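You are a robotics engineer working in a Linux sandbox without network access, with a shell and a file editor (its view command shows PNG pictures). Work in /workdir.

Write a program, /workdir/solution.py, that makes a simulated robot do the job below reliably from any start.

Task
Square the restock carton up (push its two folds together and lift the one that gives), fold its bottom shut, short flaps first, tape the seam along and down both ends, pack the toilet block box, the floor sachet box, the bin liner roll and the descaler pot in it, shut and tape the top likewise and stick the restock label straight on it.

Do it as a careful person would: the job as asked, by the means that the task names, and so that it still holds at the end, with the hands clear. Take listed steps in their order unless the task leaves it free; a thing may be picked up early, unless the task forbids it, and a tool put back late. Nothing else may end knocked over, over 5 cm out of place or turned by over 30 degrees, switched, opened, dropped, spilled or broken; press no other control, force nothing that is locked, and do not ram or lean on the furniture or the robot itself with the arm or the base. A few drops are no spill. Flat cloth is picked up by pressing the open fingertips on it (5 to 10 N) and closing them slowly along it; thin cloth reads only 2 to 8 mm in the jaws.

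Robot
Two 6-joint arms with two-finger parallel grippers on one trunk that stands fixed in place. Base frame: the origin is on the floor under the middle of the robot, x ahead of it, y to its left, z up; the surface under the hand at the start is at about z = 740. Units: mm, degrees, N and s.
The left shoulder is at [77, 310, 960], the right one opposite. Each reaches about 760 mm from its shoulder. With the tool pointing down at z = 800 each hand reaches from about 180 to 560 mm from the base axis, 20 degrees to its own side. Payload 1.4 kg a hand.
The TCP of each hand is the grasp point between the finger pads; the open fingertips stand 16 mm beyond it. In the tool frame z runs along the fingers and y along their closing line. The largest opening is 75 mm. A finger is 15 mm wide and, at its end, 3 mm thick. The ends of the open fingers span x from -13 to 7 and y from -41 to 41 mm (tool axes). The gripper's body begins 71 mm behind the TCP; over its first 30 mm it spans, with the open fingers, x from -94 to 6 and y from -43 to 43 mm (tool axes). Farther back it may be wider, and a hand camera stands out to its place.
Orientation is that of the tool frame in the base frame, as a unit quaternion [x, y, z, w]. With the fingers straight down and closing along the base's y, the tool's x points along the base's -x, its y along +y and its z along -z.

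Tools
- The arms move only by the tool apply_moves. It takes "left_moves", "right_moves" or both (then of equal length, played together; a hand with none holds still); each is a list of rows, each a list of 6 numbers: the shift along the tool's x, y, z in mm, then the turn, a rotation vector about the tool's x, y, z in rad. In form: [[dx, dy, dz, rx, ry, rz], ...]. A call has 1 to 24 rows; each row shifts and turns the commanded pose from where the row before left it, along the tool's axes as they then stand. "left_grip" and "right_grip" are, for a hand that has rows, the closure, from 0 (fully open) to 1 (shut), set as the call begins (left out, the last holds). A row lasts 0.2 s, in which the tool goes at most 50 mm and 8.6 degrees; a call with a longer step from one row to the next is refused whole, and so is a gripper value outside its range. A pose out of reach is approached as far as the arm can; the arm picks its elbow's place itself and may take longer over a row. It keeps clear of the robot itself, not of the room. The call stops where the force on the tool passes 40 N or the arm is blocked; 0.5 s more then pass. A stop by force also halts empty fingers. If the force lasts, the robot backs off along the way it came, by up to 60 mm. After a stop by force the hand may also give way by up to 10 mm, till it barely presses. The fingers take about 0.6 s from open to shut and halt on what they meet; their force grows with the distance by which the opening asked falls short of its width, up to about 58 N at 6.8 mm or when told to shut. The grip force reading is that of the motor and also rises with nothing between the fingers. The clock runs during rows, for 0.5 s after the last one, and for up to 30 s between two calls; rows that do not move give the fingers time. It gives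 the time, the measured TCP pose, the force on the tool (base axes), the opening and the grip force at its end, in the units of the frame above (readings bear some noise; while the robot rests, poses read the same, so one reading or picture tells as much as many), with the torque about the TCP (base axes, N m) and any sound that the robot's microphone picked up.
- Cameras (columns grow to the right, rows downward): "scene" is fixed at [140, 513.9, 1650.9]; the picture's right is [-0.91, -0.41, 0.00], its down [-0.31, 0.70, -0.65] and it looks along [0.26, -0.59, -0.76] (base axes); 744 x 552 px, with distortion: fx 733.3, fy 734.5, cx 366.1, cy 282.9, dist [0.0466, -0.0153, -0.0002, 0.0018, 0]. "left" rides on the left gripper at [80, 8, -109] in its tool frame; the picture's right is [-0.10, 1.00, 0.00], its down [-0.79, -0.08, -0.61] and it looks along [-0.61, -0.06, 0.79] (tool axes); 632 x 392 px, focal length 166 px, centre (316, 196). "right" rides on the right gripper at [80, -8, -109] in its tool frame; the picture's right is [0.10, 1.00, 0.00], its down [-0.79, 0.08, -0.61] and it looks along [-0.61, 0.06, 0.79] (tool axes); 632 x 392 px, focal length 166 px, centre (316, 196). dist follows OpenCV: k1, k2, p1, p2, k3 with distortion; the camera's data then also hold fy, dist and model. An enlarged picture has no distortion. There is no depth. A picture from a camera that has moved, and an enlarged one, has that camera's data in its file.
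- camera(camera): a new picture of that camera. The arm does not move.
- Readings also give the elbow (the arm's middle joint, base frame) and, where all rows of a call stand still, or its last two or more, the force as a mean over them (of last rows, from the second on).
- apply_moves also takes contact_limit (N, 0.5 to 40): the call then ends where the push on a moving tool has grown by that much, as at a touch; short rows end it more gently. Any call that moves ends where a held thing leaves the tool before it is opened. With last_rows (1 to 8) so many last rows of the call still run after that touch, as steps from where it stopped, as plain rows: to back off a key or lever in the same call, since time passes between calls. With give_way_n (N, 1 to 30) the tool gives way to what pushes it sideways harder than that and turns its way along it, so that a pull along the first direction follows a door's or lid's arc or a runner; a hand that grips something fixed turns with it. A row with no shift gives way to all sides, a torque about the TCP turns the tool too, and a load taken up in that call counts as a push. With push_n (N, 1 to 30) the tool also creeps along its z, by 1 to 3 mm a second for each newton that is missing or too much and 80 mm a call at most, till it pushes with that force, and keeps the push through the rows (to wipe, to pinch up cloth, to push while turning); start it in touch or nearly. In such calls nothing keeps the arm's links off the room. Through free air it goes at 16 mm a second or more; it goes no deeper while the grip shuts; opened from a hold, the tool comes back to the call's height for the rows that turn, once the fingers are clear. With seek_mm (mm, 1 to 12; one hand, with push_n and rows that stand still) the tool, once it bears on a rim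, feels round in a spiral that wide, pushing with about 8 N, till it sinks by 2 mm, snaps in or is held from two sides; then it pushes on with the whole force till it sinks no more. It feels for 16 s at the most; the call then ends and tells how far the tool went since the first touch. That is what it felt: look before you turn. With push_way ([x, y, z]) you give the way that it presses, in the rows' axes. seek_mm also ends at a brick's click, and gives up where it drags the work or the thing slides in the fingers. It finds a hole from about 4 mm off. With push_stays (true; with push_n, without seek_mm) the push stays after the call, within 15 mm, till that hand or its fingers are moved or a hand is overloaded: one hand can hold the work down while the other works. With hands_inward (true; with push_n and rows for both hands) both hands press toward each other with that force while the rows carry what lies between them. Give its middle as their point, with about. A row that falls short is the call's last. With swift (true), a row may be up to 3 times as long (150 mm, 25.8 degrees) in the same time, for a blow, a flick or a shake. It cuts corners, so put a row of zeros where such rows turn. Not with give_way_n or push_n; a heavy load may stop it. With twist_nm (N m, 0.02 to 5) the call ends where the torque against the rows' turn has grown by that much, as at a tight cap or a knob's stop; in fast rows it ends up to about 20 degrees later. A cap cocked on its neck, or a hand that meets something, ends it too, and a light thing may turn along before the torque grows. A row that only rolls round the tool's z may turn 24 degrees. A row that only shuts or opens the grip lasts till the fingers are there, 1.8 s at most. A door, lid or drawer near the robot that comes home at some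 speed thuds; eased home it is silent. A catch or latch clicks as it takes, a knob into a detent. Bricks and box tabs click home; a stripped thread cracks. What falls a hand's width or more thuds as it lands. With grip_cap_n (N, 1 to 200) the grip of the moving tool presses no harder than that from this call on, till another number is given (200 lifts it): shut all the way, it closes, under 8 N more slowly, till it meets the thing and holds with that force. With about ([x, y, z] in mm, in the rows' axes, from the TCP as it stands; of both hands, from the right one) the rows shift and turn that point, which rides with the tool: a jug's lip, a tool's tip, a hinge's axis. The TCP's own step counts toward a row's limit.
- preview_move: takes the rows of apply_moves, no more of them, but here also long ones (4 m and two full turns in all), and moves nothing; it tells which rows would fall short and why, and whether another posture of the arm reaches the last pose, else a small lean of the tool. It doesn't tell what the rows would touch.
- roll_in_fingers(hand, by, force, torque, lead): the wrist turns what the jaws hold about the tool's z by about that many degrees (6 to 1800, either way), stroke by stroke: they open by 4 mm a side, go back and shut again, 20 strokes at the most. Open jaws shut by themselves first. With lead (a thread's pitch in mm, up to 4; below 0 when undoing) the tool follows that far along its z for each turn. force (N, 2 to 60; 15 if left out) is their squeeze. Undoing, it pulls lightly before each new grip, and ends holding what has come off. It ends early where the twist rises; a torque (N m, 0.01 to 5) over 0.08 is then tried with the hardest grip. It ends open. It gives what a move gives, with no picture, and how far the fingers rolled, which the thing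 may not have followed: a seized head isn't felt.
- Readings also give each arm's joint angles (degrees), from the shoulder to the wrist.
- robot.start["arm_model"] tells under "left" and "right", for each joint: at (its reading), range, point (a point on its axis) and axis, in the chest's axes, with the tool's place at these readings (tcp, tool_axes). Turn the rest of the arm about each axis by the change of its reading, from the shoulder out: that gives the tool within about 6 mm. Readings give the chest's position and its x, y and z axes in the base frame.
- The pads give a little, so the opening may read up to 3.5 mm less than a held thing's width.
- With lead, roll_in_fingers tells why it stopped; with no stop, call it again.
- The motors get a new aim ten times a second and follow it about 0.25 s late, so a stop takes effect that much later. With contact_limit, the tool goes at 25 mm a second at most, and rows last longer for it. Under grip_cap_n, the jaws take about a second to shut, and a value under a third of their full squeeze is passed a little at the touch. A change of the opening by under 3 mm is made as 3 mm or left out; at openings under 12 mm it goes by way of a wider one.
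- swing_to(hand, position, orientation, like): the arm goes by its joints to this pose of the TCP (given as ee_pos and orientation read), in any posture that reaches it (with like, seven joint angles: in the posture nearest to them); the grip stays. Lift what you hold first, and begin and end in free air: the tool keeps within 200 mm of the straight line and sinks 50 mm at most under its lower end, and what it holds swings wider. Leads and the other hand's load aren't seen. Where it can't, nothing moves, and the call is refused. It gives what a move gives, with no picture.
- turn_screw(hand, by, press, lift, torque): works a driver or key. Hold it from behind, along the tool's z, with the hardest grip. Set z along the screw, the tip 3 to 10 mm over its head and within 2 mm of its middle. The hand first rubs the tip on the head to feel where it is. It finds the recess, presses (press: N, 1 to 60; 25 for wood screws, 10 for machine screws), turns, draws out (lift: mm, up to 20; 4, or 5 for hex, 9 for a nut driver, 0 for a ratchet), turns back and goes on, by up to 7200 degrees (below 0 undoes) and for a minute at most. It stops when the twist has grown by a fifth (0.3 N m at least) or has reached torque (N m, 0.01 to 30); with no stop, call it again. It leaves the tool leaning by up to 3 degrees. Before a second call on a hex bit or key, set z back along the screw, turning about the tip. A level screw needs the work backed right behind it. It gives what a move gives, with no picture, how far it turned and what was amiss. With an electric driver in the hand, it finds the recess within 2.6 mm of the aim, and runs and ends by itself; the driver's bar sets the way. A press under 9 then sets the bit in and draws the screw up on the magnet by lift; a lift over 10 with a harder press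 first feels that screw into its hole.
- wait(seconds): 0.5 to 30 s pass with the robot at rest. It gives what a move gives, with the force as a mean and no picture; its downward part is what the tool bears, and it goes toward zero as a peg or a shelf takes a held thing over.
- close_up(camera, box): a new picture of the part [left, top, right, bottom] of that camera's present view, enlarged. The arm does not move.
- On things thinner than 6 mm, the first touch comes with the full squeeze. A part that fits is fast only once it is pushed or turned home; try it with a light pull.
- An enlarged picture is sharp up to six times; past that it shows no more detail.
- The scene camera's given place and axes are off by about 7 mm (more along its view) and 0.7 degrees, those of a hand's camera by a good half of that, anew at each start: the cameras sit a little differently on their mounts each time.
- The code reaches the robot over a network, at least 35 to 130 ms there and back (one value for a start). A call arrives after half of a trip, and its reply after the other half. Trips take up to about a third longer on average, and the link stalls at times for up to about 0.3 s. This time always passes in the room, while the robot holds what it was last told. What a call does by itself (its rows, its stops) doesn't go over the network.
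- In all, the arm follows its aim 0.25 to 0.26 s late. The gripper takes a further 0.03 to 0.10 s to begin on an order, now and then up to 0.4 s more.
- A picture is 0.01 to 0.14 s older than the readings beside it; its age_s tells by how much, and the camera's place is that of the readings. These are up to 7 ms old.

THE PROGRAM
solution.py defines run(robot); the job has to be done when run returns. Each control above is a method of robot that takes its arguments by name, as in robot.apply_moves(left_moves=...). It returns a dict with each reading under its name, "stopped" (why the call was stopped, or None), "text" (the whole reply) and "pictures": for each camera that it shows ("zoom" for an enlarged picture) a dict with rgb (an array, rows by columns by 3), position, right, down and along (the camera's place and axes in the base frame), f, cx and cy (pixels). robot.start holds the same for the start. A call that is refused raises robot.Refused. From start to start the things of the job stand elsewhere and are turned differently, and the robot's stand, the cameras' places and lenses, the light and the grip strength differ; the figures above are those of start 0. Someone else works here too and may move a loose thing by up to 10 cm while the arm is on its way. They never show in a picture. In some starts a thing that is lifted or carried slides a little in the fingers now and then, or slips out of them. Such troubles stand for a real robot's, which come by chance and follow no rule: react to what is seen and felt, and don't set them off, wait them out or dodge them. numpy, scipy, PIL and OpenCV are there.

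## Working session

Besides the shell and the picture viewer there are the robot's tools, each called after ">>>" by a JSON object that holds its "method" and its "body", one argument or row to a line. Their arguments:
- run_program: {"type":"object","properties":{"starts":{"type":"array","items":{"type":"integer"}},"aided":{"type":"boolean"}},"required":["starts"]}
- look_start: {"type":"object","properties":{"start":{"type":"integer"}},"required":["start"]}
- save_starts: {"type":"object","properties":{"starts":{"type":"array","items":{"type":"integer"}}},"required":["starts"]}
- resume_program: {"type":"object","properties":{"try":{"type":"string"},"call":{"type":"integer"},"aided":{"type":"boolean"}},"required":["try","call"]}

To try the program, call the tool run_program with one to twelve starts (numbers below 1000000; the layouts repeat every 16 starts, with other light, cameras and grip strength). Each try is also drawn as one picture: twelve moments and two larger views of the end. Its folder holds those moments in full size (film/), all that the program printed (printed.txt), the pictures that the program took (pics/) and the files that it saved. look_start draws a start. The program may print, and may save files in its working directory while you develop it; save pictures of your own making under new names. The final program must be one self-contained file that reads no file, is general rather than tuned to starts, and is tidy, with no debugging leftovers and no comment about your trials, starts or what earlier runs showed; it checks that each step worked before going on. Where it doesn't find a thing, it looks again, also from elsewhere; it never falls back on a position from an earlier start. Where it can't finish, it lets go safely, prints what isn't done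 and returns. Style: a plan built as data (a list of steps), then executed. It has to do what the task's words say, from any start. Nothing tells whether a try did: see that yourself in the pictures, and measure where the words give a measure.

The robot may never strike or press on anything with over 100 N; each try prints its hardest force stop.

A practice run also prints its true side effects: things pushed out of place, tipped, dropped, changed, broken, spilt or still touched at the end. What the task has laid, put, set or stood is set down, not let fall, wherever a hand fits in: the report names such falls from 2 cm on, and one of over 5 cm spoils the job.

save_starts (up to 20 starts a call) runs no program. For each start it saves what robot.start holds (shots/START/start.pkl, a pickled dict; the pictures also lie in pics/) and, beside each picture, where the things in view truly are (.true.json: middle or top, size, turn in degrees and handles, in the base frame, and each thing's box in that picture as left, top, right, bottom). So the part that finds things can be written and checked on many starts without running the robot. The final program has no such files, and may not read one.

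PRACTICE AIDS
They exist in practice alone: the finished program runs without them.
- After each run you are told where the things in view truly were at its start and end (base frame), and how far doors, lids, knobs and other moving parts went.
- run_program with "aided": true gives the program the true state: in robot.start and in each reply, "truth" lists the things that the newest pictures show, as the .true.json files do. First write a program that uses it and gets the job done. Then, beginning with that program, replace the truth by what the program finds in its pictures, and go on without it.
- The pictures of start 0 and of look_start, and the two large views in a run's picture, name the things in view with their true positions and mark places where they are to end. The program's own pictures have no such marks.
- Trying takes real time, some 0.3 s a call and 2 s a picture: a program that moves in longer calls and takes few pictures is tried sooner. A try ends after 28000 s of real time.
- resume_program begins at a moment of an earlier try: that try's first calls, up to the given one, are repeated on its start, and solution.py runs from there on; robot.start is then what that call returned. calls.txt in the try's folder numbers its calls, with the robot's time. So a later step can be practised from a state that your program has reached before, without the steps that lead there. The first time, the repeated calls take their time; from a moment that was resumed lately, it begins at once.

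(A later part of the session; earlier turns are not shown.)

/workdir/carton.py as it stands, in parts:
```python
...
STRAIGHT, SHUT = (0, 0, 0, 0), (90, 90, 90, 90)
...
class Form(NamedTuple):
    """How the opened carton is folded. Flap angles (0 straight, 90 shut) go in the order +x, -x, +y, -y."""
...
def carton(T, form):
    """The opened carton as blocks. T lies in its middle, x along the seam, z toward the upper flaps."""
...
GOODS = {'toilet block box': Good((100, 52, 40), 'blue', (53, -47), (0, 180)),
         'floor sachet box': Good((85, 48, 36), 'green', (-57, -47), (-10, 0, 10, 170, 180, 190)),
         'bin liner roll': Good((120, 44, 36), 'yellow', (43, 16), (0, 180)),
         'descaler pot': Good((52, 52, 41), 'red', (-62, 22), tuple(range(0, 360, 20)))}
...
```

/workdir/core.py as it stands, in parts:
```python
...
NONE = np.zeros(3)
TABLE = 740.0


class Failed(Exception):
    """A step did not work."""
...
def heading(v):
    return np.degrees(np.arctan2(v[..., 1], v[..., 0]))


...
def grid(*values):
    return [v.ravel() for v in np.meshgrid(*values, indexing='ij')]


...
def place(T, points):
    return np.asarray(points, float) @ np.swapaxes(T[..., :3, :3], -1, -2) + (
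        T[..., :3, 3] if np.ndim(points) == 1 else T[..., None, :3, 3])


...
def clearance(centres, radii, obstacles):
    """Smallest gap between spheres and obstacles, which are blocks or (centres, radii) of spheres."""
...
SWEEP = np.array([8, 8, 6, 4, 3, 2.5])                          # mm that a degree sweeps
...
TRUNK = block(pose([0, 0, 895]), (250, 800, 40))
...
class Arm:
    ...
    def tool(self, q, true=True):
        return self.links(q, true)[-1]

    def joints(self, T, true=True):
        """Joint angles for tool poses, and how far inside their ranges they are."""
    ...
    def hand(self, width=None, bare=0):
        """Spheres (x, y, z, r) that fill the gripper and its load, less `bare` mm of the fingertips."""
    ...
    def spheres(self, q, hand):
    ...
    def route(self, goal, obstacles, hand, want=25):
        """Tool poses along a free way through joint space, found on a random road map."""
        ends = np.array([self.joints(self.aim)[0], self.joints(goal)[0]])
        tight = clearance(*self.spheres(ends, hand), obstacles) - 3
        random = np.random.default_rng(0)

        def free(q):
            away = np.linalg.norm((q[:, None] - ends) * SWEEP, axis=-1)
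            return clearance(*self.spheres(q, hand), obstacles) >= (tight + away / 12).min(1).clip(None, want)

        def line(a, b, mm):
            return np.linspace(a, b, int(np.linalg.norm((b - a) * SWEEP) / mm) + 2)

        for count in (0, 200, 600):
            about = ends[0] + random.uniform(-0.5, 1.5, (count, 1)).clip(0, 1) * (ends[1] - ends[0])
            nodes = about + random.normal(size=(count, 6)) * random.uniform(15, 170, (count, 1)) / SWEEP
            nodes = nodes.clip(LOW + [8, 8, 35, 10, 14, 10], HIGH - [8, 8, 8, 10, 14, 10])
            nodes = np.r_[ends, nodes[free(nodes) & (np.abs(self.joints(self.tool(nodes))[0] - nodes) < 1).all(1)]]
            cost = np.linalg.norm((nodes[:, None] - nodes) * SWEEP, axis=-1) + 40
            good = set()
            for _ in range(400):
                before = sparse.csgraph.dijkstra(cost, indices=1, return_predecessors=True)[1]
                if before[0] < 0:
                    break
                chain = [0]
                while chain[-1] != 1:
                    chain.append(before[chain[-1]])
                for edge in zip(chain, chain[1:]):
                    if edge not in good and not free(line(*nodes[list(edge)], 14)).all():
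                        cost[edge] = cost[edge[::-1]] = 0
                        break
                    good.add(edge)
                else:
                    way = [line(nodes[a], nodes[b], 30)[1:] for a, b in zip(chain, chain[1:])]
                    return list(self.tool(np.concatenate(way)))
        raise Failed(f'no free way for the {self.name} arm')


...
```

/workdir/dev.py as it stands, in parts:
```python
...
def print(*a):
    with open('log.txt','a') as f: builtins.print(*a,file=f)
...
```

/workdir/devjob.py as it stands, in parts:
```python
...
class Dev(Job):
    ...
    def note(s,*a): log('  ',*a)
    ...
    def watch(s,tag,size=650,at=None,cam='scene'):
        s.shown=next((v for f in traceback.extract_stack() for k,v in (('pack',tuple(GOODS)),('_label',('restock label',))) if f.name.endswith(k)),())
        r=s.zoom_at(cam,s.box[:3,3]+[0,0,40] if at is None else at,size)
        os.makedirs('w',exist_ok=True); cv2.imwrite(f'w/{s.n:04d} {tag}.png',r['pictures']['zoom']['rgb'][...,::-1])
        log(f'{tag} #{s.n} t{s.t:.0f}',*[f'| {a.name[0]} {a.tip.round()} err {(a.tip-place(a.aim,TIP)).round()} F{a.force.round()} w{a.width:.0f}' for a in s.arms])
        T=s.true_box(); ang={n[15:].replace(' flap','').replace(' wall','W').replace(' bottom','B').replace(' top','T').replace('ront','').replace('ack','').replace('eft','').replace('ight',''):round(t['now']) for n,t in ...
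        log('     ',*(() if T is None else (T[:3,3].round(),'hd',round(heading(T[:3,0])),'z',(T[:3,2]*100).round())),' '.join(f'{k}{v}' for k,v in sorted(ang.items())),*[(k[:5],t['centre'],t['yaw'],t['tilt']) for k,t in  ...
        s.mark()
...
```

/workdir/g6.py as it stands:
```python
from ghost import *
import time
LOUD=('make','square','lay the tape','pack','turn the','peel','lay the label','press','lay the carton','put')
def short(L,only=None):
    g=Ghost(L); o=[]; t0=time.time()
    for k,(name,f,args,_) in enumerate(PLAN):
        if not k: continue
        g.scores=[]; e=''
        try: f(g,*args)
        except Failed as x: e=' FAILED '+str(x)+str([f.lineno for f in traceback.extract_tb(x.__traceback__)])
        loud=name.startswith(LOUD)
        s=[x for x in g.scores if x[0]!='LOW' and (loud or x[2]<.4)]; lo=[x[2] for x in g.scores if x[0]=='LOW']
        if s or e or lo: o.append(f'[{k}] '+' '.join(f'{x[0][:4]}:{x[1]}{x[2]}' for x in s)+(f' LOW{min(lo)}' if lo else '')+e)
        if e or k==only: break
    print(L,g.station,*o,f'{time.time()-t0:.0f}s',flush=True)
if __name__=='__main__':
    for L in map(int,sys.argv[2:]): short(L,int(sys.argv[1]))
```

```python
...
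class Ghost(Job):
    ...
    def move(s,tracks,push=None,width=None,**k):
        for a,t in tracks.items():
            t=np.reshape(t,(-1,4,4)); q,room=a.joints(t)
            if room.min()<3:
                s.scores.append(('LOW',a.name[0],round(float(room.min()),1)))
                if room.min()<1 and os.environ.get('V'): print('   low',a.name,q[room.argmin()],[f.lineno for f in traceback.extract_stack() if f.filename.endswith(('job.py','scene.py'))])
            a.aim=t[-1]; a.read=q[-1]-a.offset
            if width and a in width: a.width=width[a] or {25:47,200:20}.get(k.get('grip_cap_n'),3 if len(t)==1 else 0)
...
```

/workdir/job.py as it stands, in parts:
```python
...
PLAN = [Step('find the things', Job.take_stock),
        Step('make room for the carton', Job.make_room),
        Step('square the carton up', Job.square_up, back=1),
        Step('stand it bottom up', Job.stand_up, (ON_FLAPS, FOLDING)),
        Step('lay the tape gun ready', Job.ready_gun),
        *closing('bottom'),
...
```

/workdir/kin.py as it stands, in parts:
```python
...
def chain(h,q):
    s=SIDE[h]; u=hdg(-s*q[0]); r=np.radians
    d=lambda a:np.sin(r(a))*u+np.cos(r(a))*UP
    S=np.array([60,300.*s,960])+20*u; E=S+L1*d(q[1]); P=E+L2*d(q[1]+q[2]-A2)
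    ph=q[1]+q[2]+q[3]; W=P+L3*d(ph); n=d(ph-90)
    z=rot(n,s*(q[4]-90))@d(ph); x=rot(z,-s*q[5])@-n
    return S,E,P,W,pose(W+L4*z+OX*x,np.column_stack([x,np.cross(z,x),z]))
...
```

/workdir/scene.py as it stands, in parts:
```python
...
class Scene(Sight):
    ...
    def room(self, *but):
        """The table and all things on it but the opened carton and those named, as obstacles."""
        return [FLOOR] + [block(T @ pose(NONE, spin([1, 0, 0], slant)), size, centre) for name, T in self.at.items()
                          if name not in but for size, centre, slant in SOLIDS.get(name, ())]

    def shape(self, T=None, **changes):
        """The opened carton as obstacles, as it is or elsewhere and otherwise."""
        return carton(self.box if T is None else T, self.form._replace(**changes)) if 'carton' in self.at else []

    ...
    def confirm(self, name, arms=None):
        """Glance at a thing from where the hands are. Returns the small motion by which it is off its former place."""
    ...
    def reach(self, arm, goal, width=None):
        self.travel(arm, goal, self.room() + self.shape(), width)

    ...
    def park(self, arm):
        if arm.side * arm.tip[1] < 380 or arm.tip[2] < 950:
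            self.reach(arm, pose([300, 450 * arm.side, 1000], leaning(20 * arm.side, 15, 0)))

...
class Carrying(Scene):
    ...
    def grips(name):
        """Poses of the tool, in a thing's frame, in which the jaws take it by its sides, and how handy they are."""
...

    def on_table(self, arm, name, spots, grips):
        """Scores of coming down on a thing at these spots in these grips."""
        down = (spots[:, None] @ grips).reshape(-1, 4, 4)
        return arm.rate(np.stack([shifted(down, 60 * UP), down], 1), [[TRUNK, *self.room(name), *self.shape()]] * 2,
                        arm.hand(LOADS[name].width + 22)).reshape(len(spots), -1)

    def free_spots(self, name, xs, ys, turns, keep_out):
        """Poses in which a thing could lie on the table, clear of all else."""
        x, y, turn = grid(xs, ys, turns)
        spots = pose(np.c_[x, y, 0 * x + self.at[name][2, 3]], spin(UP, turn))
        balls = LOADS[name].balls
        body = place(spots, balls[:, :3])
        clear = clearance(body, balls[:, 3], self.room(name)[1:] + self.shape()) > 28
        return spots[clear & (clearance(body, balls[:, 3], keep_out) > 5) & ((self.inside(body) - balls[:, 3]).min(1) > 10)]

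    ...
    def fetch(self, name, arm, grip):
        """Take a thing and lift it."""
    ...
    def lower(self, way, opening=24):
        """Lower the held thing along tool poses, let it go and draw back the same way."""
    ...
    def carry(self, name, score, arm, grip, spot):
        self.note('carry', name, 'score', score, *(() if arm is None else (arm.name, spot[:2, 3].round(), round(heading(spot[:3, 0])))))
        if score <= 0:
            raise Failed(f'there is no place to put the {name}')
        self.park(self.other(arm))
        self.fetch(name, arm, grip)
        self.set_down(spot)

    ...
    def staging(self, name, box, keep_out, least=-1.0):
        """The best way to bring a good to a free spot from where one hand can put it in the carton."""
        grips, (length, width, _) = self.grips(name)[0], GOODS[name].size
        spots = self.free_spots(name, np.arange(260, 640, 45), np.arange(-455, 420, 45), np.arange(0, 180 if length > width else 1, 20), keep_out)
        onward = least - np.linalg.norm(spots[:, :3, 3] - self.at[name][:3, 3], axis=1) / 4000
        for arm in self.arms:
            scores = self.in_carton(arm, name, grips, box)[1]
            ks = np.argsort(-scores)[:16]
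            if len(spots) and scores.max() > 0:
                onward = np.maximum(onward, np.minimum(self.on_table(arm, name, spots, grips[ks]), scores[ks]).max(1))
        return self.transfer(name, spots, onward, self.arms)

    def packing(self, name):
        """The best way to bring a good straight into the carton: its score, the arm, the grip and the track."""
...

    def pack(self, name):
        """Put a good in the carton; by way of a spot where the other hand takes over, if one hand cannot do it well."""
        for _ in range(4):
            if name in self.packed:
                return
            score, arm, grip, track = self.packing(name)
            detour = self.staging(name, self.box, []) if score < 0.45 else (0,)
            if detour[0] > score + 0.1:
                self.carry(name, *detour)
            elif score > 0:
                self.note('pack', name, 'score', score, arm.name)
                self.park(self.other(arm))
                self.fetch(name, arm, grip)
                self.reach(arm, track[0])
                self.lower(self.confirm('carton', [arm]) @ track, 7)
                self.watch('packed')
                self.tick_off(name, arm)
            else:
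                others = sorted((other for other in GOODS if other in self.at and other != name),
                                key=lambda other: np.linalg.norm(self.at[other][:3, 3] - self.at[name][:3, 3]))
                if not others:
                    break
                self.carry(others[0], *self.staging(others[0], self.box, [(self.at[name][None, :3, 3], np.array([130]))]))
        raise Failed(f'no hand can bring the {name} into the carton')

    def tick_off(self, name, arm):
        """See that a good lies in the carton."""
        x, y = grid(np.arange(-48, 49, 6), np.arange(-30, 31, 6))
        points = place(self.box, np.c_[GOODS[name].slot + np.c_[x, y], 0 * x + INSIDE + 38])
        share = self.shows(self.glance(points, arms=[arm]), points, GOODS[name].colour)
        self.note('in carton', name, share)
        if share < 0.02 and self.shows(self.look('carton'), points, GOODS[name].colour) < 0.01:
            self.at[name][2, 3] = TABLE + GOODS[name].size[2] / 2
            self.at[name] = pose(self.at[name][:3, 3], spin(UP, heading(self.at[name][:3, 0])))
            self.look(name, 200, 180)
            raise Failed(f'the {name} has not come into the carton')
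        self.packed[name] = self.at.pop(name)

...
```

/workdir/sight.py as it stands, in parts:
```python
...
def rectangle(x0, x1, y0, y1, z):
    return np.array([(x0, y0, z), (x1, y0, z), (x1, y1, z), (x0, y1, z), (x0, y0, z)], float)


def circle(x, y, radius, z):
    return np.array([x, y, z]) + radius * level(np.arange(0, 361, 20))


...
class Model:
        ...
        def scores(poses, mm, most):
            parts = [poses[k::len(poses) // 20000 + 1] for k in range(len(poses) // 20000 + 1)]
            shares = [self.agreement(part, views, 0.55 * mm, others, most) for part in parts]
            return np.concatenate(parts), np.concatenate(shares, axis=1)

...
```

```bash
cd /workdir && export OMP_NUM_THREADS=1; (python3 g6.py 99 0 1 3 4 6 7 8 > v/g1.txt 2>&1 & python3 g6.py 99 9 10 11 12 13 14 15 > v/g2.txt 2>&1; wait); cat v/g1.txt v/g2.txt
```

```text
0 [ 440. -130.] [1] carr:t0.97 carr:b0.19 [2] squa:b1.04 [4] carr:t0.98 [8] bend:l0.28 [11] turn:l1.09 turn:r1.07 [13] pack:t1.06 [14] pack:f0.82 [15] carr:d0.78 carr:d0.78 carr:d0.78 carr:d0.78 FAILED no hand can bring the bin liner roll into the carton[9, 343] 10s
1 [ 470. -130.] [1] carr:t0.43 move:l1.6 move:r1.68 [2] squa:b1.24 [4] carr:t0.9 [6]  LOW2.0 [8] bend:l0.28 [11] turn:l1.44 turn:r1.07 [13] pack:t1.06 [14] pack:f0.49 [15] carr:b0.71 pack:b0.6 LOW-0.8 [16] pack:d0.72 [18] bend:l0.15 [20] bend:l0.28 [23] carr:t1.0 [25] labe:r0.75 [26] dab:l1.91 [27] dab:l1.81 dab:r2.0 11s
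3 [ 420. -130.] [2] squa:b1.01 [4] carr:t1.0 [8] bend:l0.28 [11] turn:l1.2 turn:r1.07 [13] pack:t1.06 [14] pack:f0.82 [15] carr:b0.71 pack:b0.6 [16] pack:d1.05 [18] bend:l0.15 [20] bend:l0.28 [23] carr:t1.0 [24] move:l1.13 move:r0.86 [25] labe:l0.87 [26] dab:r1.97 [27] dab:l1.81 dab:r2.0 14s
4 [ 440. -130.] [2] squa:b0.95 [4] carr:t0.96 [8] bend:l0.28 [11] turn:l1.4 turn:r1.07 [13] carr:f0.34 carr:d0.78 carr:t0.97 pack:t1.06 FAILED no hand can bring the toilet block box into the carton[9, 343] 8s
6 [ 470. -130.] [1] carr:t0.39 move:l2.08 move:r1.5 [2] squa:b1.12 [4] carr:t0.88 [6]  LOW2.0 [8] bend:l0.28 [11] turn:l1.44 turn:r1.07 [13] carr:t0.97 pack:t1.06 [14] pack:f0.71 [15] carr:b0.65 pack:b0.66 [16] pack:d0.72 [18] bend:l0.15 [20] bend:l0.28 [23] carr:t1.0 [24] move:l1.25 move:r0.72 [25] labe:l0.87 [26] dab:r1.98 [27] dab:l1.81 dab:r2.0 14s
7 [ 440. -130.] [1] carr:d0.78 [2] squa:b1.06 [4] carr:t0.98 [8] bend:l0.28 [11] turn:l1.4 turn:r1.07 [13] carr:t0.97 pack:t1.06 [14] pack:f0.82 [15] carr:b0.71 pack:b0.6 [16] pack:d0.86 [18] bend:l0.15 [20] bend:l0.28 [23] carr:t1.0 [24] move:l1.04 move:r0.9 [25] labe:l0.86 [26] dab:r1.31 [27] dab:l1.86 dab:r2.0 15s
8 [ 460. -130.] [1] carr:t0.4 [2] squa:b1.03 [4] carr:t0.95 [8] bend:l0.28 [11] turn:l1.4 turn:r1.07 [13] carr:d0.03 carr:t0.77 pack:t0.98 [14] pack:f0.57 [15] pack:b0.51 LOW1.3 [16] carr:d0.78 pack:d0.85 [18] bend:l0.15 [20] bend:l0.28 [23] carr:t1.0 [25] labe:r0.86 [26] dab:l1.91 [27] dab:l1.81 dab:r2.0 16s
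9 [ 470. -130.] [1] carr:t0.82 carr:f0.66 carr:d0.65 [2] squa:b1.13 [4] carr:t0.84 [6]  LOW2.0 [8] bend:l0.28 [11] turn:l1.33 turn:r1.07 [13] pack:t1.06 [14] pack:f0.71 [15] carr:b0.71 pack:b0.6 LOW-0.8 [16] pack:d0.72 [18] bend:l0.15 [20] bend:l0.28 [23] carr:t1.0 [24] move:l1.25 move:r0.72 [25] labe:r0.86 [26] dab:l1.67 [27] dab:l1.81 dab:r2.0 12s
10 [ 420. -140.] [1] carr:t0.97 carr:f0.76 move:l1.58 move:r1.62 [2] squa:b1.11 [4] carr:t0.94 [8] bend:l0.28 [11] turn:l1.19 turn:r1.08 [13] pack:t1.06 [14] pack:f0.82 [15] pack:b0.66 [16] pack:d0.86 [18] bend:l0.15 [20] bend:l0.28 [23] carr:t1.0 [24] move:l1.18 move:r0.72 [25] labe:r0.77 [26] dab:l1.67 [27] dab:l1.81 dab:r2.0 12s
11 [ 460. -130.] [1] carr:t0.39 carr:f0.76 [2] squa:b1.33 [4] carr:t0.79 [8] bend:l0.28 [11] turn:l1.37 turn:r1.07 [13] carr:d0.75 carr:b0.71 FAILED no free way for the right arm[9, 342, 259, 250, 115, 405, 323] 7s
12 [ 430. -130.] [1] carr:t0.89 carr:f0.76 carr:b0.71 carr:d0.78 [2] squa:b1.2 [4] carr:t0.89 [8] bend:l0.28 [11] turn:l1.22 turn:r1.07 [13] pack:t0.98 [14] pack:f0.82 [15] pack:b0.6 [16] pack:d0.83 [18] bend:l0.15 [20] bend:l0.28 [23] carr:t1.0 [24] move:l1.16 move:r0.88 [25] labe:r0.86 [26] dab:l1.91 [27] dab:l1.91 dab:r2.0 13s
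13 [ 440. -130.] [1] carr:t0.38 carr:b0.71 [2] squa:b1.12 [4] carr:t0.97 [8] bend:l0.28 [11] turn:l1.33 turn:r1.07 [13] carr:d0.03 carr:t0.97 pack:t1.06 [14] pack:f0.82 [15] pack:b0.6 [16] carr:d0.78 FAILED no free way for the right arm[9, 328, 259, 250, 115, 405, 323] 12s
14 [ 440. -130.] [1] carr:t0.97 [2] squa:b0.89 LOW-0.1 [8] bend:l0.28 [11] turn:l1.4 turn:r1.07 [13] pack:t1.06 [14] pack:f0.82 [15] carr:b0.71 pack:b0.6 [16] pack:d0.86 [18] bend:l0.15 [20] bend:l0.28 [24] move:l1.04 move:r0.81 [25] labe:l0.86 [26] dab:r1.31 [27] dab:l1.86 dab:r2.0 16s
15 [ 440. -130.] [1] carr:t0.57 carr:f0.75 carr:d0.78 [2] squa:b1.07 [4] carr:t0.93 [8] bend:l0.28 [11] turn:l1.4 turn:r1.07 [13] pack:t1.06 [14] pack:f0.82 [15] pack:b0.61 [16] pack:d0.86 [18] bend:l0.15 [20] bend:l0.28 [23] carr:t1.0 [25] labe:r0.79 [26] dab:l1.91 [27] dab:l1.91 dab:r2.0 11s
```

```bash
cd /workdir && cat > g7.py <<'EOF'
from ghost import *
def upto(L,n,loud=False):
    g=Ghost(L)
    for k,(name,f,args,_) in enumerate(PLAN[:n+1]):
        if not k: continue
        g.loud=loud and k==n
        try: f(g,*args)
        except Failed as x: print('FAILED',k,x); return g
    return g
def top(g,name):
    import cv2
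    im=np.full((700,900,3),255,np.uint8)
    P=lambda p:(int(450-p[1]*.6),int(650-p[0]*.6))
    for c,R,h in g.room()[1:]+g.shape():
        pts=np.array([c+R@(h*s) for s in np.transpose(grid([-1,1],[-1,1],[-1,1]))]); hull=cv2.convexHull(np.array([P(p) for p in pts.clip(-3000,3000)]))
        cv2.polylines(im,[hull],True,(0,0,0),1)
    cv2.polylines(im,[np.array([P(p) for p in place(g.at['table'],rectangle(-325,325,-600,600,0))])],True,(0,150,0),1)
    for n,T in g.at.items(): cv2.putText(im,n[:4],P(T[:3,3]),0,.45,(255,0,0),1)
    for a in g.arms:
        for c,r in zip(*a.spheres(a.q,a.hand())): cv2.circle(im,P(c),int(r*.6),(0,0,255),1)
    cv2.imwrite(name,im); return im
if __name__=='__main__':
    orig=Arm.route
    def route(s,goal,obs,hand,want=25):
        try: return orig(s,goal,obs,hand,want)
        except Failed:
            ends=np.array([s.joints(s.aim)[0],s.joints(goal)[0]]); print('ends',ends,clearance(*s.spheres(ends,hand),obs),s.aim[:3,3],goal[:3,3]); raise
    Arm.route=route
    ims=[top(upto(L,99),'v/t.png') for L in (0,5,11,13)]
    cv2.imwrite('v/a.png',np.vstack([np.hstack(ims[:2]),np.hstack(ims[2:])]))
EOF
OMP_NUM_THREADS=1 python3 g7.py
```

```text
FAILED 15 no hand can bring the bin liner roll into the carton
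ends [[ 69.6 -22.3 117.6   7.1 118.8 -19.4]
 [-95.7  22.6 115.5  43.1  78.1  84.1]] [47.4 34.3] [ 275.5   12.4 1154.9] [ 105.  -626.5  834. ]
FAILED 10 no free way for the right arm
ends [[ 53.1  53.1  66.   29.9  98.6  14. ]
 [-17.1  32.8  98.2  57.  121.1 105.1]] [60.  54.2] [408.5 139.8 824. ] [ 395. -455.  829.]
FAILED 13 no free way for the right arm
ends [[-25.6  22.3 112.8  39.4  84.3 -45.3]
 [ 51.7  56.4  53.7  63.1  94.2  31.5]] [60.  56.8] [ 350. -455.  829.] [350.  85. 834.]
FAILED 16 no free way for the right arm
```

View /workdir/v/a.png

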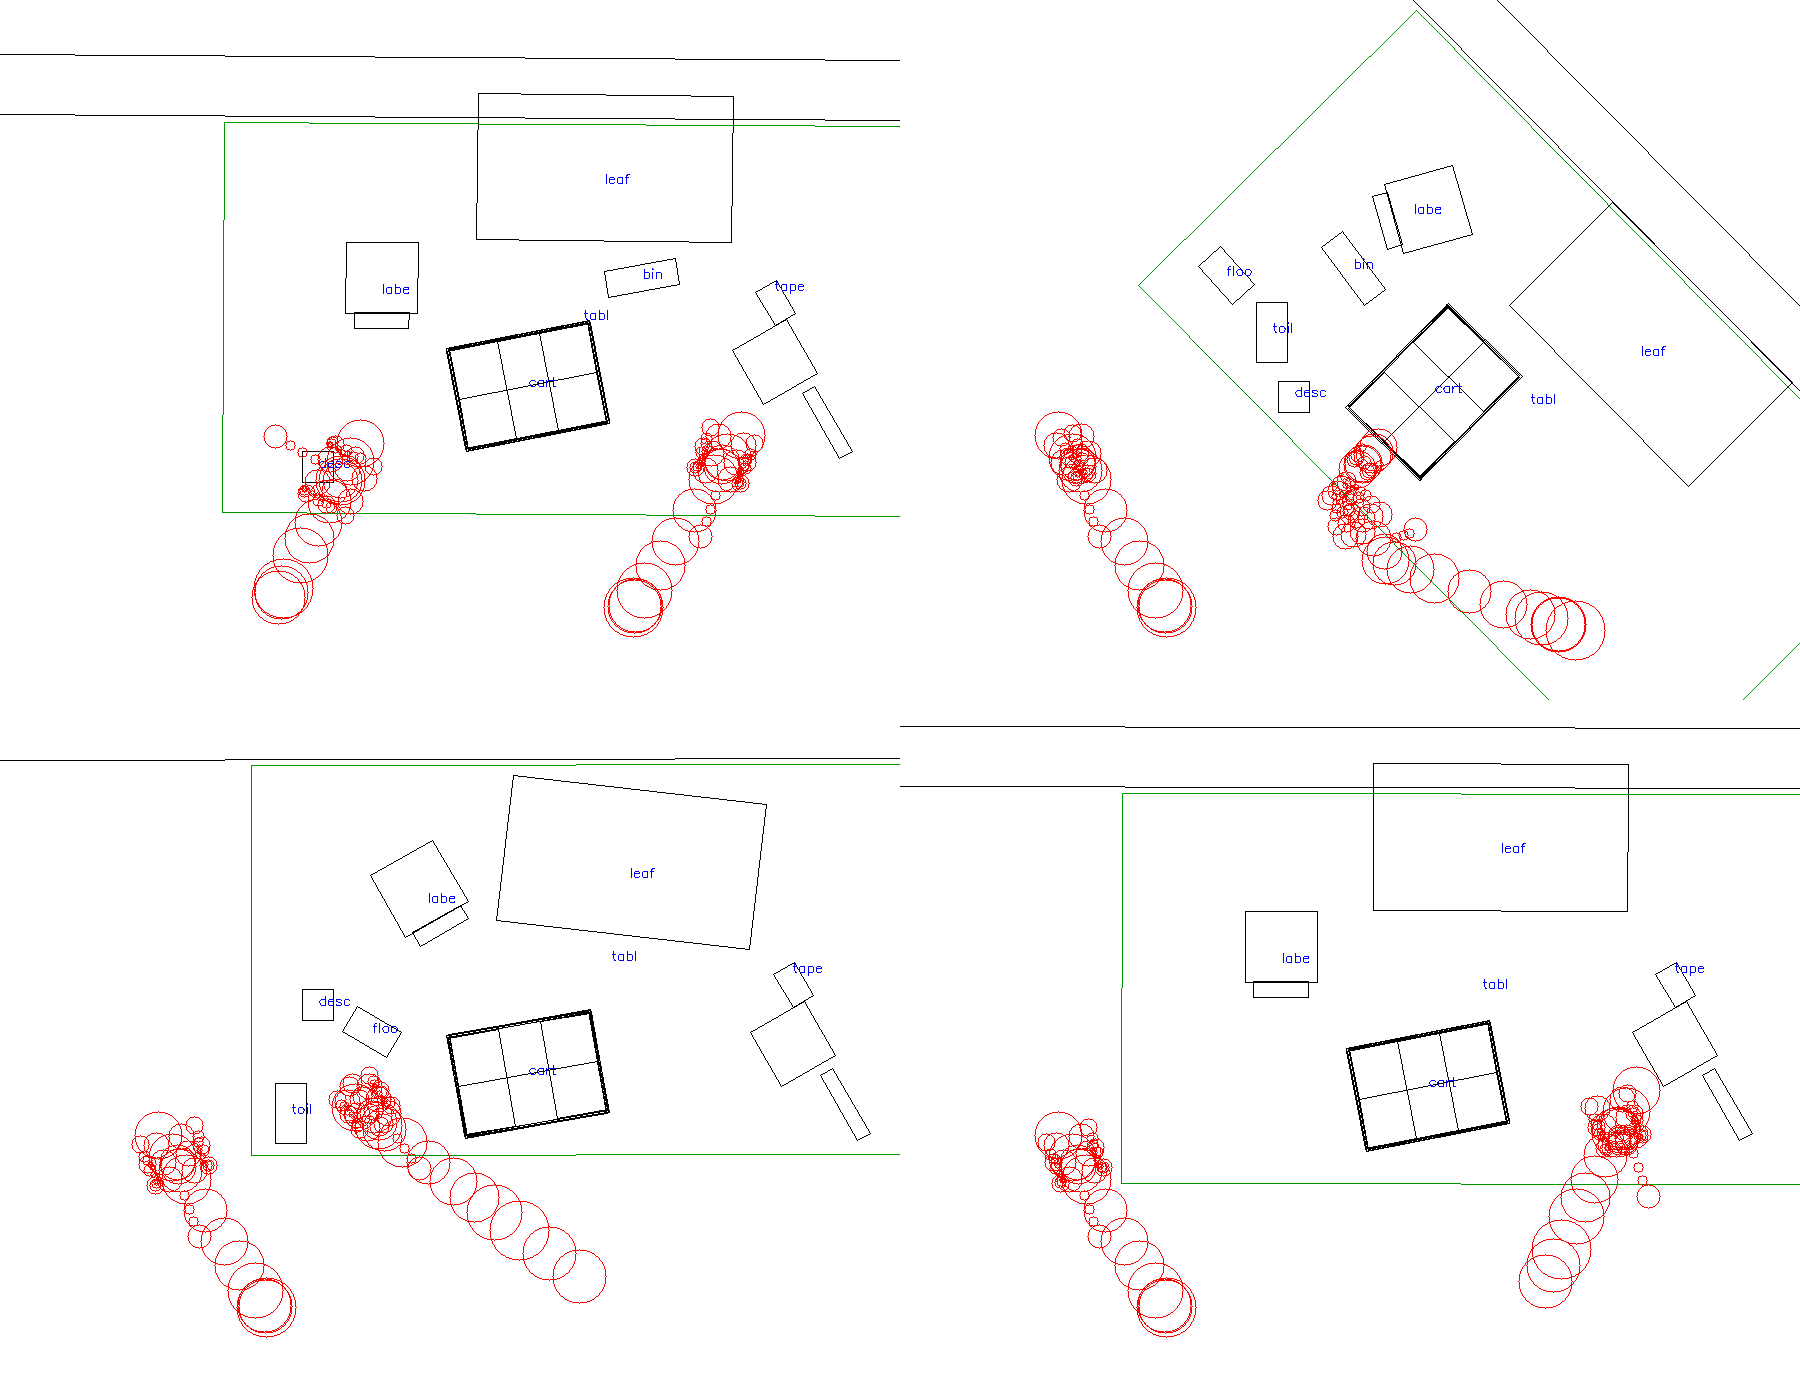

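```bash
cd /workdir && python3 - <<'EOF'
def edit(f,*pairs):
    s=open(f).read()
    for a,b in pairs:
        assert s.count(a)==1,(s.count(a),a)
        s=s.replace(a,b)
    open(f,'w').write(s)
open('ed.py','w').write('''def edit(f,*pairs):
    s=open(f).read()
    for a,b in pairs:
        assert s.count(a)==1,(s.count(a),a)
        s=s.replace(a,b)
    open(f,'w').write(s)
''')
edit('core.py',
("        random = np.random.default_rng(0)\n\n        def free","\n        def free"),
("        for count in (0, 200, 600):\n            about = ends[0] + random.","        for count, stride in ((0, 1), (200, 3000), (400, 400), (900, 100), (900, 100)):\n            about = ends[0] + RANDOM."),
("nodes = about + random.normal(size=(count, 6)) * random.uniform(15, 170, (count, 1)) / SWEEP","nodes = about + RANDOM.normal(size=(count, 6)) * RANDOM.uniform(15, 190, (count, 1)) / SWEEP"),
("""            cost = np.linalg.norm((nodes[:, None] - nodes) * SWEEP, axis=-1) + 40
            good = set()
            for _ in range(400):""","""            cost = spatial.distance.cdist(nodes * SWEEP, nodes * SWEEP)
            cost, tried = 40 + cost + cost ** 2 / stride, set()
            for _ in range(250):"""),
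("""                for edge in zip(chain, chain[1:]):
                    if edge not in good and not free(line(*nodes[list(edge)], 14)).all():
                        cost[edge] = cost[edge[::-1]] = 0
                        break
                    good.add(edge)
                else:
                    way = [line(nodes[a], nodes[b], 30)[1:] for a, b in zip(chain, chain[1:])]
                    return list(self.tool(np.concatenate(way)))
""","""                edges = list(zip(chain, chain[1:]))
                for a, b in set(edges) - tried:
                    cost[a, b] = cost[b, a] = cost[a, b] * free(line(nodes[a], nodes[b], 14)).all()
                tried.update(edges)
                if all(cost[edge] for edge in edges):
                    return self.tool(np.concatenate([line(nodes[a], nodes[b], 30)[1:] for a, b in edges]))
"""),
("TABLE = 740.0\n","TABLE = 740.0\nRANDOM = np.random.default_rng(0)\n"))
edit('scene.py',
("def on_table(self, arm, name, spots, grips):","def on_table(self, arm, name, spots, grips, more=()):"),
("[[TRUNK, *self.room(name), *self.shape()]] * 2,","[[TRUNK, *self.room(name), *(more or self.shape())]] * 2,"),
("""                onward = np.maximum(onward, np.minimum(self.on_table(arm, name, spots, grips[ks]), scores[ks]).max(1))""",
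"""                picks = self.on_table(arm, name, spots, grips[ks], carton(box, Form(lower=SHUT)))
                onward = np.maximum(onward, np.minimum(picks, scores[ks]).max(1))"""))
s=open('scene.py').read()
i=s.index("    def pack(self, name):"); j=s.index("    def tick_off")
s=s[:i]+'''    def pack(self, name):
        """Put a good in the carton. If no hand can do that well, first bring it to a spot where the other
        hand takes over, or clear its neighbours away."""
        neighbours = sorted((other for other in GOODS if other in self.at and other != name),
                            key=lambda other: np.linalg.norm(self.at[other][:3, 3] - self.at[name][:3, 3]))
        for tries_left in range(5, -1, -1):
            score, arm, grip, track = self.packing(name)
            if score > 0.45 or not tries_left:
                break
            detour = self.staging(name, self.box, [], 0.25 * (score <= 0) - 0.05)
            if detour[0] > max(score + 0.1, 0.12):
                self.carry(name, *detour)
            elif score > 0.1 or not neighbours:
                break
            else:
                other = neighbours.pop(0)
                detour = self.staging(other, self.box, [(self.at[name][None, :3, 3], np.array([130]))], 0.2)
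                if detour[0] > 0:
                    self.carry(other, *detour)
        self.note('pack', name, 'score', score, arm and arm.name)
        if score <= 0:
            raise Failed(f'no hand can bring the {name} into the carton')
        self.park(self.other(arm))
        self.fetch(name, arm, grip)
        self.reach(arm, track[0])
        self.lower(self.confirm('carton', [arm]) @ track, 7)
        self.watch('packed')
        self.tick_off(name, arm)

'''+s[j:]
open('scene.py','w').write(s)
EOF
cat > gall.sh <<'EOF'
#!/bin/bash
export OMP_NUM_THREADS=1; (python3 g6.py ${1:-99} 0 1 2 3 4 5 6 7 > v/g1.txt 2>&1 & python3 g6.py ${1:-99} 8 9 10 11 12 13 14 15 > v/g2.txt 2>&1; wait); cat v/g1.txt v/g2.txt | sed -E 's/\[(8|18|20)\] bend:l0\.[0-9]+ //g; s/carr:/c/g; s/pack:/p/g; s/\[27\].* ([0-9]+s)/\1/'; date
EOF
chmod +x gall.sh; ./gall.sh
```

```text
0 [ 440. -130.] [1] ct0.97 cb0.19 [2] squa:b1.04 [4] ct0.98 [11] turn:l1.09 turn:r1.07 [13] pt1.06 [14] pf0.82 [15] cd0.78 pb0.0 FAILED no hand can bring the bin liner roll into the carton[9, 342] 7s
1 [ 470. -130.] [1] ct0.43 move:l1.6 move:r1.68 [2] squa:b1.24 [4] ct0.9 [6]  LOW2.0 [11] turn:l1.44 turn:r1.07 [13] pt1.06 [14] pf0.49 [15] cb0.71 pb0.6 LOW-0.8 [16] pd0.72 [23] ct1.0 [25] labe:r0.75 [26] dab:l1.91 10s
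2 [ 420. -130.] [1] cf0.75 [2] squa:b1.33 [4] ct0.98 [11] turn:l1.2 turn:r1.07 [13] pt1.03 [14] pf0.82 [15] cb0.71 pb0.6 [16] pd1.05 [23] ct1.0 [24] move:l1.13 move:r0.73 [25] labe:l0.86 [26] dab:r0.97 12s
3 [ 420. -130.] [2] squa:b1.01 [4] ct1.0 [11] turn:l1.2 turn:r1.07 [13] pt1.06 [14] pf0.82 [15] cb0.71 pb0.6 [16] pd1.05 [23] ct1.0 [24] move:l1.13 move:r0.86 [25] labe:l0.87 [26] dab:r1.97 15s
4 [ 440. -130.] [2] squa:b0.95 [4] ct0.96 [11] turn:l1.4 turn:r1.07 [13] cf0.34 cd0.78 ct0.97 pt1.06 [14] pf0.82 [15] cb0.71 pb0.6 [16] pd0.86 [23] ct1.0 [24] move:l1.04 move:r0.9 [25] labe:l0.86 [26] dab:r1.31 16s
5 [ 430. -140.] [1] ct0.42 move:l1.1 move:r1.84 [2] squa:b1.07 [4] ct0.95 [11] turn:l1.33 turn:r0.62 [13] ct0.92 pt1.04 [14] pf0.82 [15] cd0.78 pb0.0 FAILED no hand can bring the bin liner roll into the carton[9, 342] 10s
6 [ 470. -130.] [1] ct0.39 move:l2.08 move:r1.5 [2] squa:b1.12 [4] ct0.88 [6]  LOW2.0 [11] turn:l1.44 turn:r1.07 [13] ct0.97 pt1.06 [14] pf0.71 [15] cb0.65 pb0.66 [16] pd0.72 [23] ct1.0 [24] move:l1.25 move:r0.72 [25] labe:l0.87 [26] dab:r1.98 15s
7 [ 440. -130.] [1] cd0.78 [2] squa:b1.06 [4] ct0.98 [11] turn:l1.4 turn:r1.07 [13] ct0.97 pt1.06 [14] pf0.82 [15] cb0.71 pb0.6 [16] pd0.86 [23] ct1.0 [24] move:l1.04 move:r0.9 [25] labe:l0.86 [26] dab:r1.31 16s
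8 [ 460. -130.] [1] ct0.4 [2] squa:b1.03 [4] ct0.95 [11] turn:l1.4 turn:r1.07 [13] ct0.2 ct0.2 ct0.2 ct0.2 ct0.2 pt0.0 FAILED no hand can bring the toilet block box into the carton[9, 342] 7s
9 [ 470. -130.] [1] ct0.82 cf0.66 cd0.65 [2] squa:b1.13 [4] ct0.84 [6]  LOW2.0 [11] turn:l1.33 turn:r1.07 [13] pt1.06 [14] pf0.71 [15] cb0.71 pb0.6 LOW-0.8 [16] pd0.72 [23] ct1.0 [24] move:l1.25 move:r0.72 [25] labe:r0.86 [26] dab:l1.67 11s
10 [ 420. -140.] [1] ct0.97 cf0.76 move:l1.58 move:r1.62 [2] squa:b1.11 [4] ct0.94 [11] turn:l1.19 turn:r1.08 [13] pt1.06 [14] pf0.82 [15] pb0.66 [16] pd0.86 [23] ct1.0 [24] move:l1.18 move:r0.72 [25] labe:r0.77 [26] dab:l1.67 11s
11 [ 460. -130.] [1] ct0.39 cf0.76 [2] squa:b1.33 [4] ct0.79 [11] turn:l1.37 turn:r1.07 [13] cd0.67 cb0.71 ct0.97 pt1.06 [14] pf0.82 [15] pb0.6 [16] pd0.85 [23] ct1.0 [25] labe:r0.86 [26] dab:l1.91 14s
12 [ 430. -130.] [1] ct0.89 cf0.76 cb0.71 cd0.78 [2] squa:b1.2 [4] ct0.89 [11] turn:l1.22 turn:r1.07 [13] pt0.98 [14] pf0.82 [15] pb0.6 [16] pd0.83 [23] ct1.0 [24] move:l1.16 move:r0.88 [25] labe:r0.86 [26] dab:l1.91 12s
13 [ 440. -130.] [1] ct0.38 cb0.71 [2] squa:b1.12 [4] ct0.97 [11] turn:l1.33 turn:r1.07 [13] cd0.06 ct0.97 pt1.06 [14] pf0.82 [15] pb0.6 [16] cd0.78 pd0.86 [23] ct1.0 [25] labe:r0.64 [26] dab:l1.91 16s
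14 [ 440. -130.] [1] ct0.97 [2] squa:b0.89 LOW-0.1 [11] turn:l1.4 turn:r1.07 [13] pt1.06 [14] pf0.82 [15] cb0.71 pb0.6 [16] pd0.86 [24] move:l1.04 move:r0.81 [25] labe:l0.86 [26] dab:r1.31 16s
15 [ 440. -130.] [1] ct0.57 cf0.75 cd0.78 [2] squa:b1.07 [4] ct0.93 [11] turn:l1.4 turn:r1.07 [13] pt1.06 [14] pf0.82 [15] pb0.61 LOW-0.8 [16] pd0.86 [23] ct1.0 [25] labe:r0.79 [26] dab:l1.91 11s
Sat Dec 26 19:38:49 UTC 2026
```

```bash
cd /workdir && cat > g8.py <<'EOF'
from g7 import *
ims=[]
for L,n,name in ((0,0,'bin liner roll'),(5,14,'bin liner roll'),(8,12,'toilet block box'),(13,12,'toilet block box')):
    g=upto(L,n); ims.append(top(g,'v/t.png')); gr=g.grips(name)[0]
    if n: print(L,g.at[name][:3,3],heading(g.at[name][:3,0]),[g.on_table(a,name,g.at[name][None],gr).max() for a in g.arms],[g.on_table(a,name,g.at[name][None],gr,[FLOOR]).max() for a in g.arms])
cv2.imwrite('v/a.png',cv2.resize(np.vstack([np.hstack(ims[:2]),np.hstack(ims[2:])]),None,fx=.75,fy=.75,interpolation=cv2.INTER_AREA))
EOF
OMP_NUM_THREADS=1 python3 g8.py
```

```text
5 [636.3  -5.4 758. ] 36.470573775471216 [np.float64(-1.0), np.float64(-0.7686529159545898)] [np.float64(0.03726569378426158), np.float64(0.9570109049479166)]
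8 [530. 175. 760.] 119.99999999999999 [np.float64(1.29034423828125), np.float64(-1.6)] [np.float64(1.29034423828125), np.float64(-1.6)]
13 [485. 310. 760.] 0.0 [np.float64(1.29034423828125), np.float64(-1.6)] [np.float64(1.29034423828125), np.float64(-1.6)]
```

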